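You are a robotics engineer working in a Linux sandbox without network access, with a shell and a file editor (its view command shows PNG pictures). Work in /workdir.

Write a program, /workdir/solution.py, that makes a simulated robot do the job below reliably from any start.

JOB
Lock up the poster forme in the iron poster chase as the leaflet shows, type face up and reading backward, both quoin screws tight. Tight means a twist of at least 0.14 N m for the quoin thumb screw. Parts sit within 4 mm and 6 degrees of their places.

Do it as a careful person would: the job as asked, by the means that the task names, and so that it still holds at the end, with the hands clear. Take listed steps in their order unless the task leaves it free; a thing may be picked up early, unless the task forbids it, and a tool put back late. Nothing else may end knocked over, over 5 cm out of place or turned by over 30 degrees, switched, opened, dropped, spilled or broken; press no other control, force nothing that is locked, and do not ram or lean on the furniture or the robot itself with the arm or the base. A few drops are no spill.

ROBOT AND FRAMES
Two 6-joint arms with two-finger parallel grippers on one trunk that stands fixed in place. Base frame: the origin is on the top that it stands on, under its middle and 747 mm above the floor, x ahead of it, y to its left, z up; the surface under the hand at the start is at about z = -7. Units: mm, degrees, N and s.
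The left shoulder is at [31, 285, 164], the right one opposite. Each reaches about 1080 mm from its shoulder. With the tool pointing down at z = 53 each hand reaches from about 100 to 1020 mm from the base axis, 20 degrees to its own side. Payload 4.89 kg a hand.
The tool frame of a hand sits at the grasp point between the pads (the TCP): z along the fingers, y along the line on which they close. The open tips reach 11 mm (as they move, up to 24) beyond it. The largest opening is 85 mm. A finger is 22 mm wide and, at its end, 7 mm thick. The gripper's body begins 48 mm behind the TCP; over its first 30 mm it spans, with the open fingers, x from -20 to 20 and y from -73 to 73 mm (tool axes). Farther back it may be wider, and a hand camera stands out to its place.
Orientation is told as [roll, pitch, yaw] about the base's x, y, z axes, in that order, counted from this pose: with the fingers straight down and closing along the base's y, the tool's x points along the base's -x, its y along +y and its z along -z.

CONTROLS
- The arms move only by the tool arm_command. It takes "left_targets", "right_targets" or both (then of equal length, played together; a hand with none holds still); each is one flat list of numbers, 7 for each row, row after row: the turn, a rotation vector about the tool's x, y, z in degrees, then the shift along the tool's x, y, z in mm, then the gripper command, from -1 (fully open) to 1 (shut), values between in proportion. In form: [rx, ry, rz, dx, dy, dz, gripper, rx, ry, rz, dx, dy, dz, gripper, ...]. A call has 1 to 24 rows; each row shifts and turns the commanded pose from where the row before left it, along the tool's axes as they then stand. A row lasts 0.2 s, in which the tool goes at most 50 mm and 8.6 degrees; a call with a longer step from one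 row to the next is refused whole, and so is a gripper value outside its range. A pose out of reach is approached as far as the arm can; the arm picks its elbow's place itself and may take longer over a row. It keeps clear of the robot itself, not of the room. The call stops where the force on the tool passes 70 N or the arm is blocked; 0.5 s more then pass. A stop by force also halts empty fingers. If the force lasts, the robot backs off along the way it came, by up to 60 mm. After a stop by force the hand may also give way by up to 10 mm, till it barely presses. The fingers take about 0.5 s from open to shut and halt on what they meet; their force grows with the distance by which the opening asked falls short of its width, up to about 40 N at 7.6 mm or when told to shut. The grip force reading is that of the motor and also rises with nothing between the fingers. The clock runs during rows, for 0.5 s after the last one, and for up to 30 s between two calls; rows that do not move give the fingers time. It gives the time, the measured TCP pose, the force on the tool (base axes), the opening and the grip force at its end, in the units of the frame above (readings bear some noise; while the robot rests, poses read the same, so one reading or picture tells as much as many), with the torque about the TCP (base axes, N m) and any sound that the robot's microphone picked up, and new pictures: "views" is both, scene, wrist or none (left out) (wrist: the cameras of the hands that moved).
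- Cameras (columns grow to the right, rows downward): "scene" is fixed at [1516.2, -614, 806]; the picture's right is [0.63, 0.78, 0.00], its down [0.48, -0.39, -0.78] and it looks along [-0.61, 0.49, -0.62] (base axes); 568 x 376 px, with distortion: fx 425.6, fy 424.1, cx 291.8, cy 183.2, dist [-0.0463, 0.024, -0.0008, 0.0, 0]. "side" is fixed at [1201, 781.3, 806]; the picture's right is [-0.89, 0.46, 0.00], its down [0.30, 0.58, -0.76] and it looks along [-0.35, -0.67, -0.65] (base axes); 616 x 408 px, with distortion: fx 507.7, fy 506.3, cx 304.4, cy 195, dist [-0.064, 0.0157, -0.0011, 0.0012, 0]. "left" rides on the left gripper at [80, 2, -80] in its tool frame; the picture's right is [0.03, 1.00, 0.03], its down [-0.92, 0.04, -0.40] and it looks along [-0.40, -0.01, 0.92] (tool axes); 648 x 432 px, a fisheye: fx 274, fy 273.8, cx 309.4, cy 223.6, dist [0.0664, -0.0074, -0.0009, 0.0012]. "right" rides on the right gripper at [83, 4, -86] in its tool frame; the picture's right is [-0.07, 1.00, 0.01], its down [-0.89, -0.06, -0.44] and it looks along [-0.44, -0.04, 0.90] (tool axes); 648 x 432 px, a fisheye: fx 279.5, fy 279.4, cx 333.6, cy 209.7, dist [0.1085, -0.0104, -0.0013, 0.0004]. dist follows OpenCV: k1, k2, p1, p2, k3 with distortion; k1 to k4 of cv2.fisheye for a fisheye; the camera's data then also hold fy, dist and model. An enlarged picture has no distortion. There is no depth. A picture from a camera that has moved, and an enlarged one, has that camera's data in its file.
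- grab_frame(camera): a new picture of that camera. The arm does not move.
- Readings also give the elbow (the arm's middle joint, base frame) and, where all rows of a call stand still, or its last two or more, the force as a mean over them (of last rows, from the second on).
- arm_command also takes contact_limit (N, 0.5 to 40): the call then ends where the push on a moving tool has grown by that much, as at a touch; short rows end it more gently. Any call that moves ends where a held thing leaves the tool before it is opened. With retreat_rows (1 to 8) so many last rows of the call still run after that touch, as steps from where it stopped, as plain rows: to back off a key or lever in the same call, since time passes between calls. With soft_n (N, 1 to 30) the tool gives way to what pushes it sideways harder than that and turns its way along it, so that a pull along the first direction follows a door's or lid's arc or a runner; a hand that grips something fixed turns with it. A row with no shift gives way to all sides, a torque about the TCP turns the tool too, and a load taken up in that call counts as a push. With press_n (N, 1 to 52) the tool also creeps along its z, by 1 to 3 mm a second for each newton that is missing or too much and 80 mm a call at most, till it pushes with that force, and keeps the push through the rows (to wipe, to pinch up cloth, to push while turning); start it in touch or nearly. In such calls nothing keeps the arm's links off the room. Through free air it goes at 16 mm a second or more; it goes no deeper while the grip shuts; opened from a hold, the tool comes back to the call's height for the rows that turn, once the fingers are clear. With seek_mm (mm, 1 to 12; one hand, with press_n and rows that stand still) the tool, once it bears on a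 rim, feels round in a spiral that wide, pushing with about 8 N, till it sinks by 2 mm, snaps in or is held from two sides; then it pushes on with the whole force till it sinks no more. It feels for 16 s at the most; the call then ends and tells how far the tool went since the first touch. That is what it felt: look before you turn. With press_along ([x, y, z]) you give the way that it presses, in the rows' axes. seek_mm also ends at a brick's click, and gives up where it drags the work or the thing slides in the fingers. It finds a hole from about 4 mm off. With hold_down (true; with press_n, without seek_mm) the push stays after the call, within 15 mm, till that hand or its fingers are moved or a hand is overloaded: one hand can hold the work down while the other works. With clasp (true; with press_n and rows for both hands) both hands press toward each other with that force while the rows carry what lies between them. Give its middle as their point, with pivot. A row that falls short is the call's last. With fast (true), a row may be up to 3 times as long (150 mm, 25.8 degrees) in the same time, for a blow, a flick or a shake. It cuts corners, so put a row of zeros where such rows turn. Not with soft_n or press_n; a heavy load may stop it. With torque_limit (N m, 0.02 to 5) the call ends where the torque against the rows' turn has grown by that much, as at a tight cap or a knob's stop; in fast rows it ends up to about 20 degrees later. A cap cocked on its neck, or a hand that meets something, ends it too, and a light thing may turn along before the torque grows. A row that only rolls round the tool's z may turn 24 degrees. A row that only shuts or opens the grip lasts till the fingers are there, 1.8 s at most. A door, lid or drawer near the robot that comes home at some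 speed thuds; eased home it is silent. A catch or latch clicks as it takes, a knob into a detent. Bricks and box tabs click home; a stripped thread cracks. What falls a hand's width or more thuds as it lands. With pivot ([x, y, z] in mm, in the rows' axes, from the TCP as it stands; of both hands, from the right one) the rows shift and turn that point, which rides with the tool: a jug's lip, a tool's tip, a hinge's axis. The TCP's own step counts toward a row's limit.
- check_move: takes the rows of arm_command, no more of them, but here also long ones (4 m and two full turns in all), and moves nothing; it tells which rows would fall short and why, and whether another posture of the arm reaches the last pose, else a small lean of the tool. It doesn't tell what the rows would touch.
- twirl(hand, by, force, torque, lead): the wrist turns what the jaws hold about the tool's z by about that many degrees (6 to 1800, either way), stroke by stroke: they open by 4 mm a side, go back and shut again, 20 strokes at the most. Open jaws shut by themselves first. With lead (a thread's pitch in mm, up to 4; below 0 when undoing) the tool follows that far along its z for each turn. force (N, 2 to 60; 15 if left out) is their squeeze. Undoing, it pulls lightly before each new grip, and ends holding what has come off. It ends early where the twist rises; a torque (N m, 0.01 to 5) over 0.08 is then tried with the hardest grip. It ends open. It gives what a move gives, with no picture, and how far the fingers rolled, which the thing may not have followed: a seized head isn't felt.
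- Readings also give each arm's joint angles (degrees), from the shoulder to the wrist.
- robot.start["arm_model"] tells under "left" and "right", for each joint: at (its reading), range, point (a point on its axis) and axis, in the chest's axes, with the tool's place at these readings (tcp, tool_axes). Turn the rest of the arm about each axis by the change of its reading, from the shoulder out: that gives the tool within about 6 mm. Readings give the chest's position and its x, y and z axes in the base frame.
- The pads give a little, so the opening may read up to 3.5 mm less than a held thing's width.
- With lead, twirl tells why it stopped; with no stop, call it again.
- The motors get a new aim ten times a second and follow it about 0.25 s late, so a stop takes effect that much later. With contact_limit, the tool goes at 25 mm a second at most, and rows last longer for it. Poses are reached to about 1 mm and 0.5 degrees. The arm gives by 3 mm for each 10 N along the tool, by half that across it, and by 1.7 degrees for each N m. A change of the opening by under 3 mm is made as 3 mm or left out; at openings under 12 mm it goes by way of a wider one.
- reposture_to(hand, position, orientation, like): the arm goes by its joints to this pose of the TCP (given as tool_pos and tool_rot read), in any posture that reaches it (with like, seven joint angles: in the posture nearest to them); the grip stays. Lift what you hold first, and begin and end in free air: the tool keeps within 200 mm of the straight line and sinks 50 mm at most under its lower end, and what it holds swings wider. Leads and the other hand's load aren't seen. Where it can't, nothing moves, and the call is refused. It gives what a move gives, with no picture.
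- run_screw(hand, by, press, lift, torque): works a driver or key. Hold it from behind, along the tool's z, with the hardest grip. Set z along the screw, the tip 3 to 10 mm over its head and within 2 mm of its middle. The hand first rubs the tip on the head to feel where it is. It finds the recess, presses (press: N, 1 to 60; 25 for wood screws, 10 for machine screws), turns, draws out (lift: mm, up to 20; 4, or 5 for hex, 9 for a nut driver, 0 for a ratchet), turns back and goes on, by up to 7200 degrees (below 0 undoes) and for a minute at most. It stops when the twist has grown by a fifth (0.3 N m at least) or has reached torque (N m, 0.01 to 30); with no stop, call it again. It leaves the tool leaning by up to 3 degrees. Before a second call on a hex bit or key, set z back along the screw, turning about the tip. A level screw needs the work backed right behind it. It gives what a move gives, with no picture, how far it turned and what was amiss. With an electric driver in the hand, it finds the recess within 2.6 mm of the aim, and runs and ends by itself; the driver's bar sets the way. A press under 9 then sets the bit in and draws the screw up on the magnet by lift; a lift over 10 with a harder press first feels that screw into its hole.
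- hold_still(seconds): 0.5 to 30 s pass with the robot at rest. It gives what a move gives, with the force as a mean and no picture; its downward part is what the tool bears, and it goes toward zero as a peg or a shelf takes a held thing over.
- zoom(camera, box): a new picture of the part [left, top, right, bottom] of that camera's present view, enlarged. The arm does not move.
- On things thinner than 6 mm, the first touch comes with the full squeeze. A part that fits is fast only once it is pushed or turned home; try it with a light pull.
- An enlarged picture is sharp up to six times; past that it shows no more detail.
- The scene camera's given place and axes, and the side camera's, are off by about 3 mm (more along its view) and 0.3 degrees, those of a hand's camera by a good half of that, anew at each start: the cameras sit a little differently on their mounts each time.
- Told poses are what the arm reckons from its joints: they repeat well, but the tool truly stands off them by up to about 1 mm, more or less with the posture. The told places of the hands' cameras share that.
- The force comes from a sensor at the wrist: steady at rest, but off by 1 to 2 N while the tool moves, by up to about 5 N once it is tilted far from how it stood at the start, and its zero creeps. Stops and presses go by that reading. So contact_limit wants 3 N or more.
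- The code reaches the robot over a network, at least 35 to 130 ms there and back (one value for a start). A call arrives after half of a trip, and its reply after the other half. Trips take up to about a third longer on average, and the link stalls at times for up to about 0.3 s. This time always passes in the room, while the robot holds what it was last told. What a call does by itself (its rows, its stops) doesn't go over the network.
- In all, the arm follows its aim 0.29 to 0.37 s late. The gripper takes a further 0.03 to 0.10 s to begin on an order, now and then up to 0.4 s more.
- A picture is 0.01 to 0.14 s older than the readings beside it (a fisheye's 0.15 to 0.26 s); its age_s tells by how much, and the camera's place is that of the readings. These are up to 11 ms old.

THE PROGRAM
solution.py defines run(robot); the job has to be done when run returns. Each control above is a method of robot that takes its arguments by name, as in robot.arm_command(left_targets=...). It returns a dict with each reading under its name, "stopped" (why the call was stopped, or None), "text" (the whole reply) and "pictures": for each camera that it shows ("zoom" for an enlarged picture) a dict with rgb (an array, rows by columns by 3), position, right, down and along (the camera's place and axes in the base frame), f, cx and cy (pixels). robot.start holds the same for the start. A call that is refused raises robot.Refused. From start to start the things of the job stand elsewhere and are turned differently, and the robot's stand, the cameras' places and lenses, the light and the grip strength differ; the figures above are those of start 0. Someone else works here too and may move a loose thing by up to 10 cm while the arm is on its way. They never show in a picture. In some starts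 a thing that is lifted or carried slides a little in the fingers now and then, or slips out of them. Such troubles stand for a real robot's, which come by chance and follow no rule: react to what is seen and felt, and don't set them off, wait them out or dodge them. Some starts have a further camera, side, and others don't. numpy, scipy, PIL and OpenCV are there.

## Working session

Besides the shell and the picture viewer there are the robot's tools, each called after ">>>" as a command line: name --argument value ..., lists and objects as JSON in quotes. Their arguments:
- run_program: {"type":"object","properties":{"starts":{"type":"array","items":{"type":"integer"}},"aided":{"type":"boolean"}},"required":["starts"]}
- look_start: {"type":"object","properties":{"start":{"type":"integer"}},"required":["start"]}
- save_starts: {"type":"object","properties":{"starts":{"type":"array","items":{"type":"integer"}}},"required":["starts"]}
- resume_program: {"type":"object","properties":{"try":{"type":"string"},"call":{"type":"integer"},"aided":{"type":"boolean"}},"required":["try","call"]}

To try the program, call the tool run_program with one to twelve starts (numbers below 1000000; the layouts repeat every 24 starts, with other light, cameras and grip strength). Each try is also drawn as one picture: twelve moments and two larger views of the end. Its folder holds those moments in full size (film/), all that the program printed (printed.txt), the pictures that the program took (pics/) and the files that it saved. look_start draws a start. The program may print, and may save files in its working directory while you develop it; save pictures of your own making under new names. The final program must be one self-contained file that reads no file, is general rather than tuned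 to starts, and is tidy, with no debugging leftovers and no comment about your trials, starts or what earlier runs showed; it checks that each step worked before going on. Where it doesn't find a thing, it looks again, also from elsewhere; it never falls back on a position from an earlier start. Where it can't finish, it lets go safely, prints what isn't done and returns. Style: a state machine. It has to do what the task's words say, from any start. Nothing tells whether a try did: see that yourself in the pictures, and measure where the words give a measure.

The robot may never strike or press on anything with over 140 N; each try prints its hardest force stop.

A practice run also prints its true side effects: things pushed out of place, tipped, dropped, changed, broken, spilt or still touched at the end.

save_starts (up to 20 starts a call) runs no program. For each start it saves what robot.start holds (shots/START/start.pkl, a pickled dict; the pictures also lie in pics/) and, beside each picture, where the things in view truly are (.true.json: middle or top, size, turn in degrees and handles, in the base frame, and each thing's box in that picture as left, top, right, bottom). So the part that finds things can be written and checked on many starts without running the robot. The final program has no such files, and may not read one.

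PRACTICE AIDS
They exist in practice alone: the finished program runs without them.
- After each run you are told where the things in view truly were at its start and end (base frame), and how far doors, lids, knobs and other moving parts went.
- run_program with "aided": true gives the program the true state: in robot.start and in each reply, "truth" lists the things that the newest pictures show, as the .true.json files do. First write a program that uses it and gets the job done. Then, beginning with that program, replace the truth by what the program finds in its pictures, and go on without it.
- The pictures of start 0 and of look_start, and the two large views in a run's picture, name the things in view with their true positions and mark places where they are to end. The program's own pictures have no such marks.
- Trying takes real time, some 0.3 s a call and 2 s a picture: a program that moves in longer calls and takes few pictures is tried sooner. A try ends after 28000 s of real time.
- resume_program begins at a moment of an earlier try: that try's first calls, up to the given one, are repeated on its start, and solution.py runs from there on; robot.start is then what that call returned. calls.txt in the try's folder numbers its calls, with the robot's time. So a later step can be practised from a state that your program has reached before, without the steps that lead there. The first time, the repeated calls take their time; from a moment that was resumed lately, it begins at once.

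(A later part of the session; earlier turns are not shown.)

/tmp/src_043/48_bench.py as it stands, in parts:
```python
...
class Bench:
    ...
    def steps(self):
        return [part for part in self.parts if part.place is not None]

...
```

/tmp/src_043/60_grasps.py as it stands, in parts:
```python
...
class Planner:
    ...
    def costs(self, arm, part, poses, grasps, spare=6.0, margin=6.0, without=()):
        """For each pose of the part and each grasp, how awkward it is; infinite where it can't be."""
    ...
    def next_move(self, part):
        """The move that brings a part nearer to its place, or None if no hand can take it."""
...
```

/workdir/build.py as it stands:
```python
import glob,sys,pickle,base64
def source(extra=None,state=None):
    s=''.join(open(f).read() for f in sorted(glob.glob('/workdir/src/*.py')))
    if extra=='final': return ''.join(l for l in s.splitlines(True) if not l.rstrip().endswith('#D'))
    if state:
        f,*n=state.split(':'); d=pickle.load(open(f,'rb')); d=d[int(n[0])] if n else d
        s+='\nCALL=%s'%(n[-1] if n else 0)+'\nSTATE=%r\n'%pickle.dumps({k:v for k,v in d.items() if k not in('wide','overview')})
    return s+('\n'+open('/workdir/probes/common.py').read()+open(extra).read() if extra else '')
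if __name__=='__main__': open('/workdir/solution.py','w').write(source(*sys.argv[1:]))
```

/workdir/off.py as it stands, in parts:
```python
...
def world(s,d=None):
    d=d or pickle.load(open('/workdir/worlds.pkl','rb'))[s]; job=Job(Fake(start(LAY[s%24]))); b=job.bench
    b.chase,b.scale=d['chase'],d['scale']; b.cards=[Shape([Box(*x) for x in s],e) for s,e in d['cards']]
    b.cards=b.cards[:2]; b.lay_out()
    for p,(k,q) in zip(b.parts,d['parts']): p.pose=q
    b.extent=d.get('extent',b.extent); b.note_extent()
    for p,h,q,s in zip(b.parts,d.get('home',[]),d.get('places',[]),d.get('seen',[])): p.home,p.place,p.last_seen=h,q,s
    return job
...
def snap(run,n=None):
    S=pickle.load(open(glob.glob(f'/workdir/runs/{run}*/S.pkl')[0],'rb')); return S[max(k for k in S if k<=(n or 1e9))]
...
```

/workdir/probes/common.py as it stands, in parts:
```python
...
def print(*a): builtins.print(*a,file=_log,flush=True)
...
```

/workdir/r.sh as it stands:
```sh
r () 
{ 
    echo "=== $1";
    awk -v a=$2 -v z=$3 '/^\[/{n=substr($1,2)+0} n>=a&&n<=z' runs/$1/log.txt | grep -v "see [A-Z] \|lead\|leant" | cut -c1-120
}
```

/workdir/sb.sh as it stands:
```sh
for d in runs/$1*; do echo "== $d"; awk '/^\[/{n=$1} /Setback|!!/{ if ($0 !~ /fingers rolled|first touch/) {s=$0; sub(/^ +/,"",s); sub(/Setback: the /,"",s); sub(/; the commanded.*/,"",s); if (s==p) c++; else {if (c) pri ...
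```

>>> run_program --starts '[256,257,261,254,268,241,249,240,242,243,245,246]'

```text
start 256: the program ran to its end; ended at 544 s after 255 calls; force stops 0; side effects: none; picture: runs/043_start256/film.png
truly, at the start (base frame, mm): poster letter p middle [824.0, -277.0, 9.0], turned -179.0 degrees; poster letter r middle [665.0, -299.0, 9.0], turned -157.0 degrees; poster letter i middle [1027.0, -257.0, 9.0], turned -24.0 degrees; poster letter n middle [579.0, -42.0, 9.0], turned -110.0 degrees; poster letter t middle [835.0, -383.0, 9.0], turned 115.0 degrees; poster letter s middle [792.0, -209.0, 9.0], turned 20.0 degrees; poster letter a middle [906.0, -450.0, 9.0], turned -7.0 degrees; poster letter l middle [922.0, -209.0, 9.0], turned 169.0 degrees; poster letter e middle [672.0, -379.0, 9.0], turned 4.0 degrees; beech furniture stick middle [951.0, 117.0, 5.0], turned 51.0 degrees; beech furniture stick middle [778.0, 199.0, 5.0], turned 54.0 degrees; brass rule middle [702.0, 464.0, 9.0], turned -121.0 degrees; red side stick middle [680.0, 201.0, 5.0], turned 95.0 degrees; steel quoin middle [997.0, 372.0, 9.0], turned -35.0 degrees; steel quoin middle [742.0, -524.0, 9.0], turned 4.0 degrees; quoin thumb screw middle [876.0, 278.0, 11.0], turned -5.0 degrees
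truly, at the end (base frame, mm): poster letter p middle [824.0, -277.0, 9.0], turned -179.0 degrees; poster letter r middle [665.0, -299.0, 9.0], turned -157.0 degrees; poster letter i middle [935.0, -354.0, 9.0], turned -9.0 degrees; poster letter n middle [621.0, -57.0, 9.0], turned -115.0 degrees; poster letter t middle [723.0, -92.0, 20.0], turned 89.0 degrees; poster letter s middle [792.0, -209.0, 9.0], turned 20.0 degrees; poster letter a middle [906.0, -450.0, 9.0], turned -7.0 degrees; poster letter l middle [922.0, -209.0, 9.0], turned 169.0 degrees; poster letter e middle [672.0, -379.0, 9.0], turned 4.0 degrees; beech furniture stick middle [951.0, 117.0, 5.0], turned 51.0 degrees; beech furniture stick middle [692.0, -38.0, 17.0], turned -91.0 degrees; brass rule middle [767.0, 188.0, 9.0], turned -121.0 degrees; red side stick middle [871.0, 186.0, 5.0], turned 60.0 degrees; steel quoin middle [997.0, 372.0, 9.0], turned -35.0 degrees; steel quoin middle [742.0, -524.0, 9.0], turned 4.0 degrees; quoin thumb screw middle [876.0, 278.0, 11.0], turned -5.0 degrees
Not done: the letter N is not in its place {1: 2, 2: 22}

start 257: the program ran to its end; ended at 1844 s after 881 calls; force stops 0; side effects: none; picture: runs/043_start257/film.png
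truly, at the start (base frame, mm): poster letter p middle [933.0, -464.0, 2.0], turned -50.0 degrees; poster letter r middle [975.0, -355.0, 2.0], turned -25.0 degrees; poster letter i middle [982.0, -160.0, 2.0], turned -161.0 degrees; poster letter n middle [857.0, -360.0, 2.0], turned 134.0 degrees; poster letter t middle [782.0, -603.0, 2.0], turned -127.0 degrees; poster letter s middle [674.0, -423.0, 2.0], turned -136.0 degrees; poster letter a middle [740.0, -314.0, 2.0], turned 16.0 degrees; poster letter l middle [664.0, -331.0, 2.0], turned -24.0 degrees; poster letter e middle [785.0, -458.0, 2.0], turned -63.0 degrees; beech furniture stick middle [938.0, 179.0, -1.0], turned 72.0 degrees; beech furniture stick middle [1021.0, 1.0, -1.0], turned -124.0 degrees; brass rule middle [709.0, 126.0, 2.0], turned 107.0 degrees; red side stick middle [649.0, 134.0, -1.0], turned 89.0 degrees; steel quoin middle [827.0, 111.0, 3.0], turned 84.0 degrees; steel quoin middle [743.0, -517.0, 3.0], turned 179.0 degrees; quoin thumb screw middle [961.0, 376.0, 4.0], turned 42.0 degrees
truly, at the end (base frame, mm): poster letter p middle [700.0, -79.0, 15.0], turned 89.0 degrees; poster letter r middle [699.0, -112.0, 15.0], turned 89.0 degrees; poster letter i middle [699.0, -137.0, 15.0], turned -91.0 degrees; poster letter n middle [699.0, -163.0, 15.0], turned 89.0 degrees; poster letter t middle [698.0, -196.0, 15.0], turned 89.0 degrees; poster letter s middle [765.0, -83.0, 15.0], turned 89.0 degrees; poster letter a middle [765.0, -122.0, 15.0], turned 89.0 degrees; poster letter l middle [764.0, -160.0, 15.0], turned 89.0 degrees; poster letter e middle [764.0, -194.0, 15.0], turned 89.0 degrees; beech furniture stick middle [664.0, -137.0, 11.0], turned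 -91.0 degrees; beech furniture stick middle [800.0, -138.0, 11.0], turned -91.0 degrees; brass rule middle [732.0, -137.0, 15.0], turned 89.0 degrees; red side stick middle [745.0, -54.0, 11.0], turned -1.0 degrees; steel quoin middle [746.0, -34.0, 16.0], turned 179.0 degrees; steel quoin middle [821.0, -138.0, 16.0], turned -91.0 degrees; quoin thumb screw middle [821.0, -138.0, 28.0], turned 41.0 degrees
locked {}

start 261: the program ran to its end; ended at 2837 s after 1455 calls; force stops 0; side effects: none; picture: runs/043_start261/film.png
truly, at the start (base frame, mm): poster letter p middle [1072.0, -89.0, 6.0], turned -85.0 degrees; poster letter r middle [755.0, -176.0, 6.0], turned 26.0 degrees; poster letter i middle [999.0, -101.0, 6.0], turned 68.0 degrees; poster letter n middle [739.0, -435.0, 6.0], turned 49.0 degrees; poster letter t middle [911.0, -373.0, 6.0], turned -62.0 degrees; poster letter s middle [950.0, -33.0, 6.0], turned 70.0 degrees; poster letter a middle [786.0, -84.0, 6.0], turned -99.0 degrees; poster letter l middle [906.0, -111.0, 6.0], turned 139.0 degrees; poster letter e middle [729.0, -270.0, 6.0], turned 74.0 degrees; beech furniture stick middle [759.0, 356.0, 2.0], turned -89.0 degrees; beech furniture stick middle [974.0, 78.0, 2.0], turned -85.0 degrees; brass rule middle [802.0, 285.0, 6.0], turned 87.0 degrees; red side stick middle [697.0, 464.0, 2.0], turned 98.0 degrees; steel quoin middle [877.0, 294.0, 6.0], turned -93.0 degrees; steel quoin middle [841.0, -283.0, 6.0], turned -34.0 degrees; quoin thumb screw middle [847.0, 393.0, 7.0], turned -158.0 degrees
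truly, at the end (base frame, mm): poster letter p middle [745.0, 105.0, 17.0], turned 92.0 degrees; poster letter r middle [746.0, 77.0, 17.0], turned 92.0 degrees; poster letter i middle [746.0, 55.0, 17.0], turned -88.0 degrees; poster letter n middle [747.0, 32.0, 17.0], turned 92.0 degrees; poster letter t middle [748.0, 3.0, 17.0], turned 92.0 degrees; poster letter s middle [802.0, 105.0, 17.0], turned 92.0 degrees; poster letter a middle [803.0, 70.0, 17.0], turned 92.0 degrees; poster letter l middle [804.0, 37.0, 17.0], turned 92.0 degrees; poster letter e middle [805.0, 7.0, 17.0], turned 92.0 degrees; beech furniture stick middle [715.0, 54.0, 13.0], turned -88.0 degrees; beech furniture stick middle [834.0, 58.0, 13.0], turned 92.0 degrees; brass rule middle [775.0, 56.0, 17.0], turned 92.0 degrees; red side stick middle [783.0, 129.0, 13.0], turned -179.0 degrees; steel quoin middle [853.0, 58.0, 17.0], turned 91.0 degrees; steel quoin middle [783.0, 146.0, 17.0], turned -179.0 degrees; quoin thumb screw middle [853.0, 58.0, 28.0], turned 78.0 degrees
locked {0: 3, 1: 5, 7: 4, 9: 2}

start 254: the program ran to its end; ended at 2001 s after 1023 calls; force stops 0; side effects: none; picture: runs/043_start254/film.png
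truly, at the start (base frame, mm): poster letter p middle [661.0, -225.0, 7.0], turned -35.0 degrees; poster letter r middle [760.0, -462.0, 7.0], turned -154.0 degrees; poster letter i middle [836.0, -372.0, 7.0], turned -48.0 degrees; poster letter n middle [732.0, -253.0, 7.0], turned -18.0 degrees; poster letter t middle [828.0, -231.0, 7.0], turned -31.0 degrees; poster letter s middle [954.0, -60.0, 7.0], turned 92.0 degrees; poster letter a middle [694.0, -326.0, 7.0], turned 79.0 degrees; poster letter l middle [837.0, -508.0, 7.0], turned 38.0 degrees; poster letter e middle [1002.0, -202.0, 7.0], turned -43.0 degrees; beech furniture stick middle [941.0, 42.0, 3.0], turned -58.0 degrees; beech furniture stick middle [701.0, 419.0, 3.0], turned 50.0 degrees; brass rule middle [787.0, 206.0, 7.0], turned 119.0 degrees; red side stick middle [709.0, 187.0, 3.0], turned -87.0 degrees; steel quoin middle [982.0, 162.0, 7.0], turned 0.0 degrees; steel quoin middle [679.0, -506.0, 7.0], turned 91.0 degrees; quoin thumb screw middle [665.0, 308.0, 9.0], turned -171.0 degrees
truly, at the end (base frame, mm): poster letter p middle [712.0, -15.0, 19.0], turned 88.0 degrees; poster letter r middle [711.0, -46.0, 19.0], turned 88.0 degrees; poster letter i middle [711.0, -70.0, 19.0], turned 88.0 degrees; poster letter n middle [710.0, -94.0, 19.0], turned 88.0 degrees; poster letter t middle [709.0, -125.0, 19.0], turned 88.0 degrees; poster letter s middle [774.0, -20.0, 19.0], turned 88.0 degrees; poster letter a middle [773.0, -57.0, 19.0], turned 88.0 degrees; poster letter l middle [772.0, -92.0, 19.0], turned 88.0 degrees; poster letter e middle [771.0, -125.0, 19.0], turned 88.0 degrees; beech furniture stick middle [806.0, -73.0, 15.0], turned -92.0 degrees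; beech furniture stick middle [677.0, -68.0, 15.0], turned 88.0 degrees; brass rule middle [742.0, -70.0, 19.0], turned 88.0 degrees; red side stick middle [755.0, 8.0, 15.0], turned -3.0 degrees; steel quoin middle [755.0, 26.0, 19.0], turned -3.0 degrees; steel quoin middle [825.0, -73.0, 19.0], turned -93.0 degrees; quoin thumb screw middle [755.0, 26.0, 31.0], turned -48.0 degrees
locked {0: 3, 7: 3, 12: 2}

start 268: the program ran to its end; ended at 2009 s after 1121 calls; force stops 0; side effects: none; picture: runs/043_start268/film.png
truly, at the start (base frame, mm): poster letter p middle [647.0, -447.0, 2.0], turned -139.0 degrees; poster letter r middle [916.0, -357.0, 2.0], turned 9.0 degrees; poster letter i middle [997.0, -376.0, 2.0], turned 48.0 degrees; poster letter n middle [932.0, -49.0, 2.0], turned -152.0 degrees; poster letter t middle [799.0, -350.0, 2.0], turned -91.0 degrees; poster letter s middle [738.0, -449.0, 2.0], turned 9.0 degrees; poster letter a middle [940.0, -226.0, 2.0], turned 7.0 degrees; poster letter l middle [1054.0, -251.0, 2.0], turned -172.0 degrees; poster letter e middle [707.0, -357.0, 2.0], turned 131.0 degrees; beech furniture stick middle [865.0, 426.0, -1.0], turned -7.0 degrees; beech furniture stick middle [733.0, 161.0, -1.0], turned 86.0 degrees; brass rule middle [826.0, 146.0, 2.0], turned 83.0 degrees; red side stick middle [689.0, 176.0, -1.0], turned 82.0 degrees; steel quoin middle [958.0, 154.0, 3.0], turned 156.0 degrees; steel quoin middle [809.0, -573.0, 3.0], turned 128.0 degrees; quoin thumb screw middle [777.0, 178.0, 4.0], turned 68.0 degrees
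truly, at the end (base frame, mm): poster letter p middle [716.0, -53.0, 15.0], turned 86.0 degrees; poster letter r middle [714.0, -86.0, 15.0], turned 86.0 degrees; poster letter i middle [712.0, -111.0, 15.0], turned 86.0 degrees; poster letter n middle [710.0, -137.0, 15.0], turned 86.0 degrees; poster letter t middle [708.0, -169.0, 15.0], turned 86.0 degrees; poster letter s middle [781.0, -60.0, 15.0], turned 86.0 degrees; poster letter a middle [778.0, -99.0, 15.0], turned 86.0 degrees; poster letter l middle [775.0, -136.0, 15.0], turned 86.0 degrees; poster letter e middle [773.0, -171.0, 15.0], turned 86.0 degrees; beech furniture stick middle [812.0, -118.0, 11.0], turned -94.0 degrees; beech furniture stick middle [677.0, -108.0, 11.0], turned -94.0 degrees; brass rule middle [744.0, -113.0, 15.0], turned 86.0 degrees; red side stick middle [762.0, -31.0, 11.0], turned -4.0 degrees; steel quoin middle [763.0, -11.0, 15.0], turned -5.0 degrees; steel quoin middle [833.0, -119.0, 15.0], turned -95.0 degrees; quoin thumb screw middle [833.0, -119.0, 28.0], turned -31.0 degrees
locked {0: 3, 3: 2, 7: 6}

start 241: the program ran to its end; ended at 1670 s after 859 calls; force stops 0; side effects: none; picture: runs/043_start241/film.png
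truly, at the start (base frame, mm): poster letter p middle [766.0, -447.0, 5.0], turned -128.0 degrees; poster letter r middle [671.0, -424.0, 5.0], turned 149.0 degrees; poster letter i middle [584.0, -414.0, 5.0], turned 16.0 degrees; poster letter n middle [925.0, -373.0, 5.0], turned -164.0 degrees; poster letter t middle [871.0, -471.0, 5.0], turned -175.0 degrees; poster letter s middle [608.0, -338.0, 5.0], turned -81.0 degrees; poster letter a middle [767.0, -316.0, 5.0], turned 176.0 degrees; poster letter l middle [884.0, -215.0, 5.0], turned -127.0 degrees; poster letter e middle [837.0, -326.0, 5.0], turned -10.0 degrees; beech furniture stick middle [715.0, 73.0, 1.0], turned -94.0 degrees; beech furniture stick middle [765.0, 91.0, 1.0], turned -82.0 degrees; brass rule middle [711.0, -590.0, 5.0], turned -30.0 degrees; red side stick middle [662.0, 193.0, 1.0], turned 102.0 degrees; steel quoin middle [989.0, -84.0, 5.0], turned 120.0 degrees; steel quoin middle [654.0, 369.0, 5.0], turned 164.0 degrees; quoin thumb screw middle [868.0, -128.0, 7.0], turned -48.0 degrees
truly, at the end (base frame, mm): poster letter p middle [661.0, -111.0, 17.0], turned 86.0 degrees; poster letter r middle [658.0, -143.0, 17.0], turned 86.0 degrees; poster letter i middle [656.0, -168.0, 17.0], turned -94.0 degrees; poster letter n middle [655.0, -194.0, 17.0], turned 86.0 degrees; poster letter t middle [652.0, -226.0, 17.0], turned 86.0 degrees; poster letter s middle [725.0, -118.0, 17.0], turned 86.0 degrees; poster letter a middle [723.0, -157.0, 17.0], turned 86.0 degrees; poster letter l middle [720.0, -195.0, 17.0], turned 86.0 degrees; poster letter e middle [717.0, -229.0, 17.0], turned 86.0 degrees; beech furniture stick middle [756.0, -175.0, 14.0], turned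 -94.0 degrees; beech furniture stick middle [621.0, -165.0, 14.0], turned -94.0 degrees; brass rule middle [689.0, -170.0, 17.0], turned 86.0 degrees; red side stick middle [707.0, -88.0, 14.0], turned -5.0 degrees; steel quoin middle [707.0, -69.0, 18.0], turned 175.0 degrees; steel quoin middle [777.0, -177.0, 18.0], turned -95.0 degrees; quoin thumb screw middle [777.0, -177.0, 30.0], turned -21.0 degrees
locked {}

start 249: the program ran to its end; ended at 1447 s after 790 calls; force stops 0; side effects: none; picture: runs/043_start249/film.png
truly, at the start (base frame, mm): poster letter p middle [340.0, -228.0, 7.0], turned 91.0 degrees; poster letter r middle [204.0, -398.0, 7.0], turned 176.0 degrees; poster letter i middle [304.0, -334.0, 7.0], turned -1.0 degrees; poster letter n middle [509.0, -456.0, 7.0], turned -139.0 degrees; poster letter t middle [246.0, -296.0, 7.0], turned 11.0 degrees; poster letter s middle [227.0, -196.0, 7.0], turned -74.0 degrees; poster letter a middle [385.0, -305.0, 7.0], turned -173.0 degrees; poster letter l middle [388.0, -433.0, 7.0], turned 102.0 degrees; poster letter e middle [390.0, -159.0, 7.0], turned -58.0 degrees; beech furniture stick middle [971.0, -325.0, 3.0], turned -17.0 degrees; beech furniture stick middle [655.0, -469.0, 3.0], turned -71.0 degrees; brass rule middle [819.0, -319.0, 7.0], turned 19.0 degrees; red side stick middle [845.0, -126.0, 3.0], turned 4.0 degrees; steel quoin middle [881.0, -411.0, 7.0], turned 169.0 degrees; steel quoin middle [108.0, -284.0, 7.0], turned -35.0 degrees; quoin thumb screw middle [769.0, -172.0, 9.0], turned 133.0 degrees
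truly, at the end (base frame, mm): poster letter p middle [597.0, -198.0, 18.0], turned 4.0 degrees; poster letter r middle [569.0, -200.0, 18.0], turned 4.0 degrees; poster letter i middle [547.0, -202.0, 18.0], turned 4.0 degrees; poster letter n middle [524.0, -203.0, 18.0], turned 4.0 degrees; poster letter t middle [495.0, -205.0, 18.0], turned 4.0 degrees; poster letter s middle [599.0, -255.0, 18.0], turned 4.0 degrees; poster letter a middle [565.0, -258.0, 18.0], turned 4.0 degrees; poster letter l middle [532.0, -260.0, 18.0], turned 4.0 degrees; poster letter e middle [502.0, -262.0, 18.0], turned 4.0 degrees; beech furniture stick middle [545.0, -171.0, 15.0], turned 4.0 degrees; beech furniture stick middle [553.0, -290.0, 15.0], turned 4.0 degrees; brass rule middle [549.0, -230.0, 18.0], turned 4.0 degrees; red side stick middle [622.0, -235.0, 15.0], turned 94.0 degrees; steel quoin middle [554.0, -308.0, 18.0], turned -177.0 degrees; steel quoin middle [640.0, -233.0, 18.0], turned -87.0 degrees; quoin thumb screw middle [640.0, -233.0, 29.0], turned -137.0 degrees
locked {}

start 240: the program ran to its end; ended at 2356 s after 1132 calls; force stops 0; side effects: none; picture: runs/043_start240/film.png
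truly, at the start (base frame, mm): poster letter p middle [978.0, 9.0, 5.0], turned -169.0 degrees; poster letter r middle [1035.0, -88.0, 5.0], turned -88.0 degrees; poster letter i middle [1070.0, -278.0, 5.0], turned -137.0 degrees; poster letter n middle [797.0, -385.0, 5.0], turned 136.0 degrees; poster letter t middle [814.0, -306.0, 5.0], turned -156.0 degrees; poster letter s middle [717.0, -246.0, 5.0], turned -169.0 degrees; poster letter a middle [882.0, -384.0, 5.0], turned 33.0 degrees; poster letter l middle [749.0, -311.0, 5.0], turned -66.0 degrees; poster letter e middle [889.0, -196.0, 5.0], turned 155.0 degrees; beech furniture stick middle [864.0, 286.0, 2.0], turned 176.0 degrees; beech furniture stick middle [680.0, 167.0, 2.0], turned -79.0 degrees; brass rule middle [911.0, 153.0, 5.0], turned -2.0 degrees; red side stick middle [782.0, 174.0, 2.0], turned -79.0 degrees; steel quoin middle [731.0, 226.0, 6.0], turned -74.0 degrees; steel quoin middle [788.0, -524.0, 6.0], turned -110.0 degrees; quoin thumb screw middle [654.0, 497.0, 7.0], turned 153.0 degrees
truly, at the end (base frame, mm): poster letter p middle [737.0, -14.0, 18.0], turned 96.0 degrees; poster letter r middle [740.0, -45.0, 18.0], turned 96.0 degrees; poster letter i middle [743.0, -70.0, 18.0], turned -84.0 degrees; poster letter n middle [746.0, -95.0, 18.0], turned 96.0 degrees; poster letter t middle [749.0, -127.0, 18.0], turned 96.0 degrees; poster letter s middle [801.0, -9.0, 18.0], turned 96.0 degrees; poster letter a middle [805.0, -47.0, 18.0], turned 96.0 degrees; poster letter l middle [809.0, -84.0, 18.0], turned 96.0 degrees; poster letter e middle [813.0, -118.0, 18.0], turned 96.0 degrees; beech furniture stick middle [708.0, -73.0, 14.0], turned 96.0 degrees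; beech furniture stick middle [842.0, -59.0, 14.0], turned 96.0 degrees; brass rule middle [775.0, -66.0, 18.0], turned -84.0 degrees; red side stick middle [777.0, 16.0, 14.0], turned -175.0 degrees; steel quoin middle [775.0, 35.0, 18.0], turned 5.0 degrees; steel quoin middle [862.0, -57.0, 18.0], turned 95.0 degrees; quoin thumb screw middle [862.0, -57.0, 30.0], turned -47.0 degrees
locked {1: 4}

start 242: the program ran to its end; ended at 1894 s after 991 calls; force stops 0; side effects: none; picture: runs/043_start242/film.png
truly, at the start (base frame, mm): poster letter p middle [919.0, -460.0, 2.0], turned -78.0 degrees; poster letter r middle [779.0, -505.0, 2.0], turned -166.0 degrees; poster letter i middle [664.0, -564.0, 2.0], turned -118.0 degrees; poster letter n middle [704.0, -283.0, 2.0], turned -73.0 degrees; poster letter t middle [916.0, -389.0, 2.0], turned 76.0 degrees; poster letter s middle [996.0, -302.0, 2.0], turned -68.0 degrees; poster letter a middle [788.0, -289.0, 2.0], turned -99.0 degrees; poster letter l middle [661.0, -473.0, 2.0], turned -54.0 degrees; poster letter e middle [727.0, -402.0, 2.0], turned -48.0 degrees; beech furniture stick middle [812.0, 118.0, -1.0], turned -94.0 degrees; beech furniture stick middle [769.0, 105.0, -1.0], turned 84.0 degrees; brass rule middle [892.0, 117.0, 2.0], turned 89.0 degrees; red side stick middle [713.0, 147.0, -1.0], turned 77.0 degrees; steel quoin middle [990.0, -43.0, 3.0], turned 90.0 degrees; steel quoin middle [779.0, -617.0, 3.0], turned -159.0 degrees; quoin thumb screw middle [956.0, 384.0, 4.0], turned 51.0 degrees
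truly, at the end (base frame, mm): poster letter p middle [745.0, -84.0, 15.0], turned 83.0 degrees; poster letter r middle [741.0, -116.0, 15.0], turned 83.0 degrees; poster letter i middle [738.0, -140.0, 15.0], turned -97.0 degrees; poster letter n middle [735.0, -165.0, 15.0], turned 83.0 degrees; poster letter t middle [731.0, -197.0, 15.0], turned 83.0 degrees; poster letter s middle [808.0, -94.0, 15.0], turned 83.0 degrees; poster letter a middle [803.0, -132.0, 15.0], turned 83.0 degrees; poster letter l middle [799.0, -168.0, 15.0], turned 83.0 degrees; poster letter e middle [795.0, -202.0, 15.0], turned 83.0 degrees; beech furniture stick middle [704.0, -136.0, 11.0], turned -97.0 degrees; beech furniture stick middle [836.0, -152.0, 11.0], turned -97.0 degrees; brass rule middle [770.0, -144.0, 15.0], turned 83.0 degrees; red side stick middle [791.0, -64.0, 11.0], turned 173.0 degrees; steel quoin middle [791.0, -45.0, 15.0], turned 173.0 degrees; steel quoin middle [856.0, -154.0, 15.0], turned -98.0 degrees; quoin thumb screw middle [856.0, -154.0, 27.0], turned 32.0 degrees
locked {}

start 243: the program ran to its end; ended at 1961 s after 1024 calls; force stops 0; side effects: none; picture: runs/043_start243/film.png
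truly, at the start (base frame, mm): poster letter p middle [905.0, -445.0, 9.0], turned 137.0 degrees; poster letter r middle [696.0, -293.0, 9.0], turned -7.0 degrees; poster letter i middle [815.0, -258.0, 9.0], turned 97.0 degrees; poster letter n middle [954.0, -318.0, 9.0], turned -137.0 degrees; poster letter t middle [800.0, -472.0, 9.0], turned -17.0 degrees; poster letter s middle [678.0, -369.0, 9.0], turned -63.0 degrees; poster letter a middle [974.0, -159.0, 9.0], turned -81.0 degrees; poster letter l middle [776.0, -321.0, 9.0], turned 5.0 degrees; poster letter e middle [983.0, -467.0, 9.0], turned -13.0 degrees; beech furniture stick middle [886.0, 147.0, 5.0], turned 90.0 degrees; beech furniture stick middle [998.0, 333.0, 5.0], turned 6.0 degrees; brass rule middle [834.0, 142.0, 9.0], turned 84.0 degrees; red side stick middle [762.0, 121.0, 5.0], turned -83.0 degrees; steel quoin middle [1041.0, -40.0, 9.0], turned 83.0 degrees; steel quoin middle [784.0, -593.0, 9.0], turned -37.0 degrees; quoin thumb screw middle [841.0, 390.0, 11.0], turned 126.0 degrees
truly, at the end (base frame, mm): poster letter p middle [751.0, -71.0, 21.0], turned 83.0 degrees; poster letter r middle [747.0, -101.0, 21.0], turned 83.0 degrees; poster letter i middle [745.0, -124.0, 21.0], turned -97.0 degrees; poster letter n middle [742.0, -149.0, 21.0], turned 83.0 degrees; poster letter t middle [738.0, -179.0, 21.0], turned 83.0 degrees; poster letter s middle [811.0, -80.0, 21.0], turned 83.0 degrees; poster letter a middle [807.0, -117.0, 21.0], turned 83.0 degrees; poster letter l middle [803.0, -151.0, 21.0], turned 83.0 degrees; poster letter e middle [799.0, -184.0, 21.0], turned 83.0 degrees; beech furniture stick middle [838.0, -135.0, 17.0], turned 83.0 degrees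; beech furniture stick middle [712.0, -121.0, 17.0], turned -97.0 degrees; brass rule middle [775.0, -128.0, 21.0], turned 83.0 degrees; red side stick middle [794.0, -52.0, 17.0], turned -7.0 degrees; steel quoin middle [796.0, -34.0, 21.0], turned -7.0 degrees; steel quoin middle [857.0, -138.0, 21.0], turned 82.0 degrees; quoin thumb screw middle [857.0, -138.0, 33.0], turned 145.0 degrees
locked {7: 2, 9: 3}

start 245: the program ran to its end; ended at 2281 s after 1135 calls; force stops 0; side effects: none; picture: runs/043_start245/film.png
truly, at the start (base frame, mm): poster letter p middle [810.0, -160.0, 10.0], turned -97.0 degrees; poster letter r middle [704.0, -161.0, 10.0], turned 113.0 degrees; poster letter i middle [666.0, -444.0, 10.0], turned -52.0 degrees; poster letter n middle [961.0, -356.0, 10.0], turned 173.0 degrees; poster letter t middle [860.0, -223.0, 10.0], turned -159.0 degrees; poster letter s middle [927.0, -132.0, 10.0], turned -97.0 degrees; poster letter a middle [1054.0, -65.0, 10.0], turned 14.0 degrees; poster letter l middle [891.0, -469.0, 10.0], turned 83.0 degrees; poster letter e middle [977.0, 10.0, 10.0], turned -116.0 degrees; beech furniture stick middle [900.0, 278.0, 6.0], turned 88.0 degrees; beech furniture stick middle [798.0, 190.0, 6.0], turned 3.0 degrees; brass rule middle [729.0, 295.0, 10.0], turned 93.0 degrees; red side stick middle [694.0, 284.0, 6.0], turned 89.0 degrees; steel quoin middle [992.0, 215.0, 10.0], turned -160.0 degrees; steel quoin middle [804.0, -375.0, 10.0], turned 30.0 degrees; quoin thumb screw middle [896.0, 529.0, 11.0], turned -56.0 degrees
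truly, at the end (base frame, mm): poster letter p middle [742.0, 60.0, 21.0], turned 90.0 degrees; poster letter r middle [741.0, 31.0, 21.0], turned 90.0 degrees; poster letter i middle [741.0, 8.0, 21.0], turned 90.0 degrees; poster letter n middle [741.0, -16.0, 21.0], turned 90.0 degrees; poster letter t middle [741.0, -46.0, 21.0], turned 90.0 degrees; poster letter s middle [801.0, 58.0, 21.0], turned 90.0 degrees; poster letter a middle [801.0, 22.0, 21.0], turned 90.0 degrees; poster letter l middle [801.0, -12.0, 21.0], turned 90.0 degrees; poster letter e middle [800.0, -43.0, 21.0], turned 89.0 degrees; beech furniture stick middle [833.0, 7.0, 18.0], turned -91.0 degrees; beech furniture stick middle [709.0, 8.0, 18.0], turned 90.0 degrees; brass rule middle [771.0, 8.0, 21.0], turned 90.0 degrees; red side stick middle [783.0, 84.0, 18.0], turned -1.0 degrees; steel quoin middle [783.0, 102.0, 21.0], turned 179.0 degrees; steel quoin middle [852.0, 7.0, 21.0], turned -91.0 degrees; quoin thumb screw middle [852.0, 7.0, 33.0], turned -94.0 degrees
locked {7: 5, 16: 10}

start 246: the program ran to its end; ended at 2142 s after 1101 calls; force stops 0; side effects: none; picture: runs/043_start246/film.png
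truly, at the start (base frame, mm): poster letter p middle [663.0, -458.0, 2.0], turned -123.0 degrees; poster letter r middle [974.0, 11.0, 2.0], turned -100.0 degrees; poster letter i middle [683.0, -180.0, 2.0], turned 137.0 degrees; poster letter n middle [920.0, -300.0, 2.0], turned 72.0 degrees; poster letter t middle [857.0, -155.0, 2.0], turned -111.0 degrees; poster letter s middle [679.0, -327.0, 2.0], turned -150.0 degrees; poster letter a middle [765.0, -157.0, 2.0], turned -136.0 degrees; poster letter l middle [753.0, -431.0, 2.0], turned -121.0 degrees; poster letter e middle [943.0, -137.0, 2.0], turned 99.0 degrees; beech furniture stick middle [817.0, 297.0, -2.0], turned 83.0 degrees; beech furniture stick middle [742.0, 300.0, -2.0], turned 71.0 degrees; brass rule middle [950.0, 136.0, 2.0], turned 40.0 degrees; red side stick middle [668.0, 278.0, -2.0], turned 86.0 degrees; steel quoin middle [995.0, 323.0, 2.0], turned -148.0 degrees; steel quoin middle [820.0, -388.0, 2.0], turned 86.0 degrees; quoin thumb screw middle [955.0, 420.0, 3.0], turned 143.0 degrees
truly, at the end (base frame, mm): poster letter p middle [718.0, 86.0, 13.0], turned 88.0 degrees; poster letter r middle [717.0, 56.0, 13.0], turned 88.0 degrees; poster letter i middle [717.0, 33.0, 13.0], turned -92.0 degrees; poster letter n middle [716.0, 9.0, 13.0], turned 88.0 degrees; poster letter t middle [715.0, -21.0, 13.0], turned 88.0 degrees; poster letter s middle [778.0, 82.0, 13.0], turned 88.0 degrees; poster letter a middle [777.0, 46.0, 13.0], turned 88.0 degrees; poster letter l middle [776.0, 12.0, 13.0], turned 88.0 degrees; poster letter e middle [775.0, -20.0, 13.0], turned 88.0 degrees; beech furniture stick middle [684.0, 34.0, 10.0], turned -92.0 degrees; beech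 furniture stick middle [809.0, 31.0, 10.0], turned 88.0 degrees; brass rule middle [747.0, 32.0, 13.0], turned 88.0 degrees; red side stick middle [759.0, 108.0, 10.0], turned 178.0 degrees; steel quoin middle [760.0, 127.0, 13.0], turned -3.0 degrees; steel quoin middle [828.0, 30.0, 13.0], turned -92.0 degrees; quoin thumb screw middle [760.0, 127.0, 25.0], turned 105.0 degrees
locked {1: 3, 4: 2}
```

```bash
cd /workdir && export OMP_NUM_THREADS=1 OPENBLAS_NUM_THREADS=1; bash sb.sh 043; source r.sh; r 043_start256 150 260
```

```text
== runs/043_start240

== runs/043_start241
[128] letter N does not lie as it was thought to.
== runs/043_start242
[224] letter P is not where it was.
== runs/043_start243
[500] letter A is not where it was.
== runs/043_start245
[366] !! 374 stopped in row 3 (left hand): the held thing left the tool
[366] side stick has slipped out of the jaws.
[857] !! 868 stopped in row 8 (left hand): the held thing left the tool
[857] screw has slipped out of the jaws.
[880] Setback: no hand can take the screw. x3
[984] screw is not where it was.
== runs/043_start246
[404] Setback: there is no room round the letter R.
[665] letter S is not where it was.
== runs/043_start249
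[126] letter N does not lie as it was thought to.
[483] !! 492 stopped in row 3 (right hand): the held thing left the tool
[483] side stick has slipped out of the jaws.
== runs/043_start254
[73] beech stick is not where it was.
[676] side stick is not where it was.
== runs/043_start256
[223] letter N does not lie as it was thought to.
[227] Setback: there is no room round the letter N. x5
[251] letter N is out of reach. x2
== runs/043_start257

== runs/043_start261
[120] beech stick is not where it was.
== runs/043_start268
[0] Setback: a card may be out of sight. x2
[233] letter I is not where it was.
[318] letter R is not where it was.
[497] letter L is not where it was. x2
=== 043_start256
[159] RAKE None t 342.3
  hold -0.2 0.2 -0.1 r 0.2 -0.7 0.1 0.92 0.84 0.84 0.80 0.60
  swept I right side stick 77 144 err 1.5 -0.5 -2.7 to 946 -353 -151
[173] SEARCH I t 368.9
  found 935 -354 -2 -9 1.00
[179] RAKE None t 379.2
  hold 0.2 0.1 -0.0 r 0.2 -1.4 0.2 0.93 0.85 0.85 0.77 0.57
  lowered 4.4 off 1.2 -0.0 4.4 F 1.8 0.7 -0.7
[189] PLAN T t 399.3
  T right 19 0 in
  grip 47.8 47.5 58.2 err -0.2 0.2 0.1 F 0.5 0.5 0.5 lean 0
  hold 0.0 0.1 -0.6 r -0.3 1.1 -0.0 0.82 0.74 0.74 0.22
  hold 0.1 -0.2 0.1 r 0.0 0.1 0.1 0.88 0.80 0.80 0.35
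  lowered 0.7 off 0.6 -0.2 0.7 F 0.2 0.5 0.5
  slid -0.2 -16.0 1.2 F 0.3 1.5 -0.3
[213] PUSH T t 430.9
  pushed True open 0 18.3 18.5 F 1.6 0.6 0.0
[223] PLAN N t 447.1
  N right 381 24 stage
Setback: the letter N does not lie as it was thought to.
[226] RECOVER N t 453.3
[227] PLAN N t 455.2
  N right 378 19 stage
Setback: there is no room round the letter N.
[231] RECOVER N t 464.6
[232] PLAN N t 466.5
  N right 378 19 stage
Setback: there is no room round the letter N.
[236] RECOVER N t 476.0
[237] PLAN N t 477.9
  N right 437 19 stage
Setback: there is no room round the letter N.
[241] RECOVER N t 487.4
[242] PLAN N t 489.4
  N right 490 47 stage
Setback: there is no room round the letter N.
[246] RECOVER N t 498.2
[247] PLAN N t 500.2
  N right 441 24 stage
Setback: there is no room round the letter N.
[250] RECOVER N t 503.9
[251] RAKE N t 505.8
Setback: the letter N is out of reach.
[251] RECOVER N t 505.8
[251] RAKE N t 505.8
Setback: the letter N is out of reach.
[251] LEAVE N t 505.8
Not done: the letter N is not in its place; the letter I is not in its place; the letter R is not in its place; the lett
```

View /workdir/runs/043_start256/film.png

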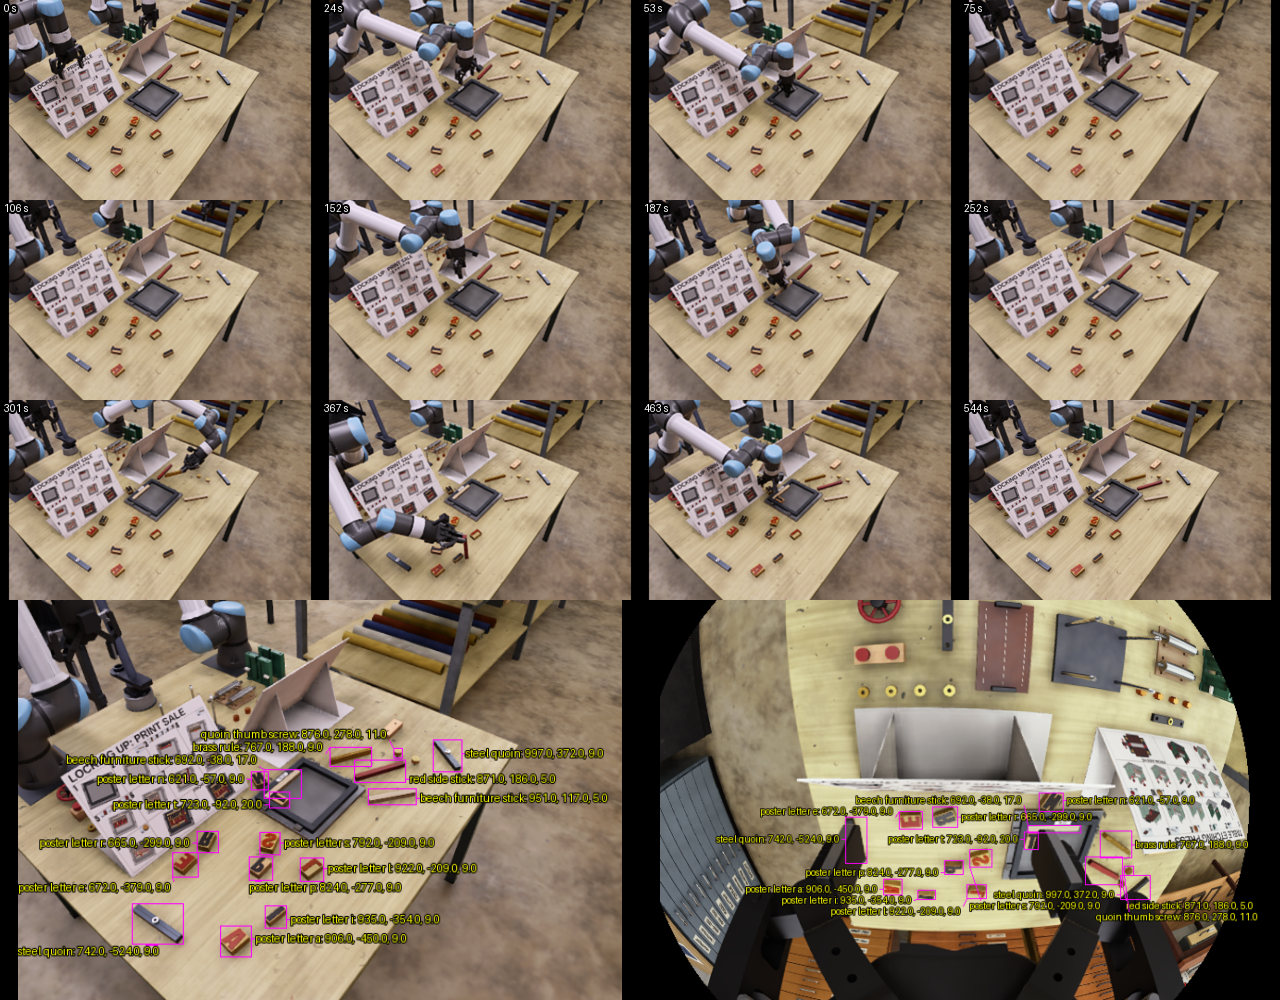

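```bash
cd /workdir && export OMP_NUM_THREADS=1 OPENBLAS_NUM_THREADS=1; cat > t.py <<'E'
from off import *
job=world(256,snap('043_start256',231)); b=job.bench; b.step=2; p=b.steps[2]; P=job.planner
m=P.next_move(p); print(m.cost,m.grasp.cost,m.grasp.width,[P.costs(m.arm,p,[p.pose],[m.grasp],s+1,2)[0,0] for s in (18,12,8,5)])
E
python t.py; source r.sh; r 043_start245 850 1030; r 043_start246 395 425
```

```text
370.30078765200483 16.5 31.76043881097508 [np.float64(inf), np.float64(36.795632603633855), np.float64(36.795632603633855), np.float64(36.795632603633855)]
=== 043_start245
[857] PLAN screw t 1509.0
  screw left 43 15 in
  see screw 0.85 moved 0.3 0.3 0.0 at 309.8 -190.6
  grip 23.9 23.5 39.9 err -0.4 -0.0 -0.2 F 0.1 -0.6 1.0 lean 0
  hold -0.5 -0.1 0.5 r 0.0 0.0 0.0 0.94 0.86 0.86
  !! 868 stopped in row 8 (left hand): the held thing left the tool; the commanded pose is now the measured one
Setback: the screw has slipped out of the jaws.
[868] RECOVER screw t 1526.4
[868] SEARCH screw t 1526.4
  found 892 232 25 0 -1.00
[874] INSPECT screw t 1536.1
  see beech stick 0.87 moved -0.5 0.2 -0.3 at -0.0 0.2
  see rule 0.74 moved -0.8 0.2 0.1 at 0.1 0.7
  see beech stick 0.81 moved -0.5 0.2 -0.3 at 0.1 -0.0
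  see side stick 0.87 moved -0.5 0.9 0.6 at -0.3 -0.5
  see quoin 0.89 moved -2.6 1.1 0.6 at 0.6 1.7
  see quoin 0.94 moved -0.5 0.1 -0.0 at 0.5 -0.6
  see screw 0.84 moved -0.2 -0.1 0.0 at 0.9 2.5
[880] PLAN screw t 1545.0
Setback: no hand can take the screw.
[880] RECOVER screw t 1545.0
[880] INSPECT screw t 1545.0
  see beech stick 0.90 moved 0.2 -0.2 0.2 at -0.3 -0.0
  see rule 0.90 moved 0.1 -0.2 -0.0 at -0.1 0.5
  see beech stick 0.83 moved -0.2 -0.2 0.3 at -0.1 0.1
  see side stick 0.90 moved 0.0 -0.3 0.0 at -0.4 -0.2
  see quoin 0.88 moved 0.0 -0.2 0.0 at 0.4 1.6
  see quoin 0.93 moved 0.0 -0.3 0.0 at 0.5 -0.3
  see screw 0.81 moved -0.0 -0.2 0.0 at -0.3 -0.1
[886] RAKE screw t 1561.5
  screw left 0 0 stage
  see screw 0.77 moved 0.3 -0.3 0.0 at 130.8 -108.1
  grip 23.9 24.0 39.1 err 0.7 -0.0 -0.1 F 0.2 -0.1 0.3 lean 0
  hold -0.5 -0.3 0.4 r -0.0 0.0 -0.0 0.92 0.85 0.85
  hold -0.3 0.3 0.6 r -0.0 -0.0 -0.0 0.91 0.83 0.84
  lowered -1.1 off -0.5 0.2 1.1 F 0.5 -0.1 0.0
[906] PLAN screw t 1596.9
Setback: no hand can take the screw.
[906] RECOVER screw t 1596.9
[907] INSPECT screw t 1605.0
  see beech stick 0.85 moved -0.2 -0.0 -0.1 at -0.3 0.2
  see rule 0.90 moved 1.1 -0.1 -0.0 at -0.2 -0.5
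  see beech stick 0.92 moved 0.0 -0.0 -0.1 at -0.1 0.1
  see side stick 0.87 moved 0.2 0.1 -0.0 at -0.6 -0.3
  see quoin 0.90 moved 0.3 -0.1 0.0 at 0.4 1.3
  see quoin 0.91 moved 0.3 0.1 -0.1 at 0.2 -0.4
  see screw 0.93 moved 0.3 -0.0 0.0 at -0.1 -0.4
[913] RAKE screw t 1611.2
  screw left 0 0 stage
  see screw 0.80 moved -0.8 -0.0 0.0 at 105.5 -102.9
  grip 23.9 24.0 41.2 err -0.5 -0.4 0.3 F 0.0 0.3 0.4 lean 0
  hold -0.4 -0.3 0.3 r 0.0 -0.0 0.0 0.95 0.87 0.87
  hold -0.4 0.0 0.6 r -0.0 -0.0 0.0 0.95 0.87 0.87
  lowered -0.9 off -0.1 0.7 0.9 F 0.0 0.3 0.9
[934] PLAN screw t 1644.9
Setback: no hand can take the screw.
[934] RECOVER screw t 1644.9
[935] INSPECT screw t 1653.2
  see beech stick 0.88 moved 0.0 0.1 0.2 at -0.2 0.2
  see rule 0.89 moved 0.2 0.1 0.0 at -0.1 -0.7
  see beech stick 0.91 moved 0.2 0.1 0.0 at -0.0 -0.1
  see side stick 0.86 moved 0.2 0.1 0.0 at -0.8 -0.4
  see quoin 0.90 moved 0.2 0.2 0.0 at 0.5 1.1
  see quoin 0.92 moved 0.2 0.0 0.1 at -0.0 -0.4
  see screw 0.92 moved 0.2 0.1 0.0 at -0.0 -0.2
[941] RAKE screw t 1659.5
  screw left 0 0 stage
  see screw 0.81 moved -1.1 -0.4 0.0 at 104.7 -102.8
  grip 23.9 24.0 42.1 err -0.4 -0.2 -0.6 F -0.1 -0.4 0.2 lean 0
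  hold -0.6 -0.5 0.1 r -0.0 0.0 -0.0 0.90 0.82 0.82
  hold -0.2 0.1 0.8 r -0.0 0.0 -0.0 0.92 0.85 0.85
  lowered -0.8 off 0.2 -0.4 0.8 F 0.3 -0.3 0.5
[963] PLAN screw t 1694.4
  screw left 1863 61 stage
  see screw 0.90 moved -1.0 0.9 0.0 at 133.0 -103.1
  grip 23.9 24.0 41.8 err 0.6 0.1 0.3 F -1.3 1.4 0.5 lean 0
  hold -0.0 -0.7 0.3 r 0.0 -0.0 -0.0 0.93 0.85 0.86
  hold -0.5 0.1 0.6 r -0.0 -0.0 0.0 0.89 0.80 0.81
  lowered 1.0 off -0.3 1.0 0.5 F 0.0 -2.4 1.0
[984] PLAN screw t 1729.1
  screw left 495 74 stage
  see screw 0.27 moved -6.7 -5.7 0.0 at 191.9 -22.8
Setback: the screw is not where it was.
[988] RECOVER screw t 1738.8
[989] SEARCH screw t 1740.9
  see block 0.81 moved 0.5 0.5 0.3 at 
  found 830 303 10 -165 0.00
[995] INSPECT screw t 1752.0
  see beech stick 0.92 moved 0.2 0.1 0.0 at -0.1 -0.0
  see rule 0.83 moved -1.4 0.3 0.0 at 0.1 0.7
  see beech stick 0.86 moved -0.2 0.1 0.1 at 0.1 0.1
  see side stick 0.90 moved -0.4 0.0 -0.1 at -0.4 -0.5
  see quoin 0.91 moved -0.5 0.1 -0.0 at 0.6 1.6
  see quoin 0.92 moved -0.5 0.1 0.0 at 0.4 -0.5
  see screw 0.82 moved -0.4 0.2 0.0 at -0.0 0.4
[1001] PLAN screw t 1761.3
  screw left 158 55 in
  see screw 0.90 moved -0.9 -0.2 -0.0 at 200.8 -44.3
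  grip 23.9 23.2 46.2 err 0.3 0.8 0.0 F -0.9 1.6 0.4 lean 0
  hold -1.4 0.4 -0.0 r 0.0 -0.0 -0.0 0.92 0.83 0.83
  hold -0.2 -0.0 0.6 r 0.0 0.0 0.0 0.88 0.80 0.81
  lowered -6.9 off 0.8 0.1 -6.9 F -0.4 0.5 0.1
  sunk -0.3 -0.7 -6.9
  see screw 0.81 moved 0.6 -0.2 0.0 at -0.2 -0.6
[1025] TIGHTEN screw t 1803.6
  see screw 0.92 moved 0.4 -0.0 0.0 at -0.1 -0.5
  twirl None 240.0 0.6 0.2 -0.1 -0.1 -0.1 35.2
  twirl None 240.0 0.8 0.3 -0.7 0.1 -0.2 35.2
  twirl None 240.0 -0.4 -1.1 -0.2 -0.2 -0.3 35.2
  twirl None 240.0 0.8 0.7 -1.1 -0.1 0.0 35.2
  twirl None 240.0 0.1 0.1 -1.1 0.1 0.1 35.2
  twirl None 240.0 0.4 0.2 -0.8 0.1 -0.4 35.2
  twirl None 240.0 0.5 -0.3 -0.9 -0.5 0.2 35.2
  twirl None 240.0 0.2 -0.4 -1.1 -0.4 0.2 35.2
  !! 1063 fingers rolled: 191.0 strokes: 4 stopped: the twist at the wrist rose to the torque asked for
  twirl the twist at the wri 191.0 0.1 -0.5 -0.5 0.5 -0.1 35.5
  twist 0.035 -17.5 24.0
  twist 0.210 -16.8 24.0
=== 043_start246
[404] PLAN R t 743.5
  R right 369 19 stage
Setback: there is no room round the letter R.
[407] RECOVER R t 747.9
[408] PLAN R t 749.8
  R right 418 42 stage
  grip 48.3 48.5 64.3 err -0.2 0.2 0.4 F 0.8 -0.4 0.1 lean 0
  hold 0.3 -0.2 -0.6 r -0.0 -0.0 0.0 0.93 0.85 0.85 0.39
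  hold 0.9 0.1 0.1 r 0.0 0.2 -0.1 0.94 0.86 0.86 0.46
  lowered 0.5 off -0.2 -0.6 0.5 F -0.5 -0.1 0.4
```

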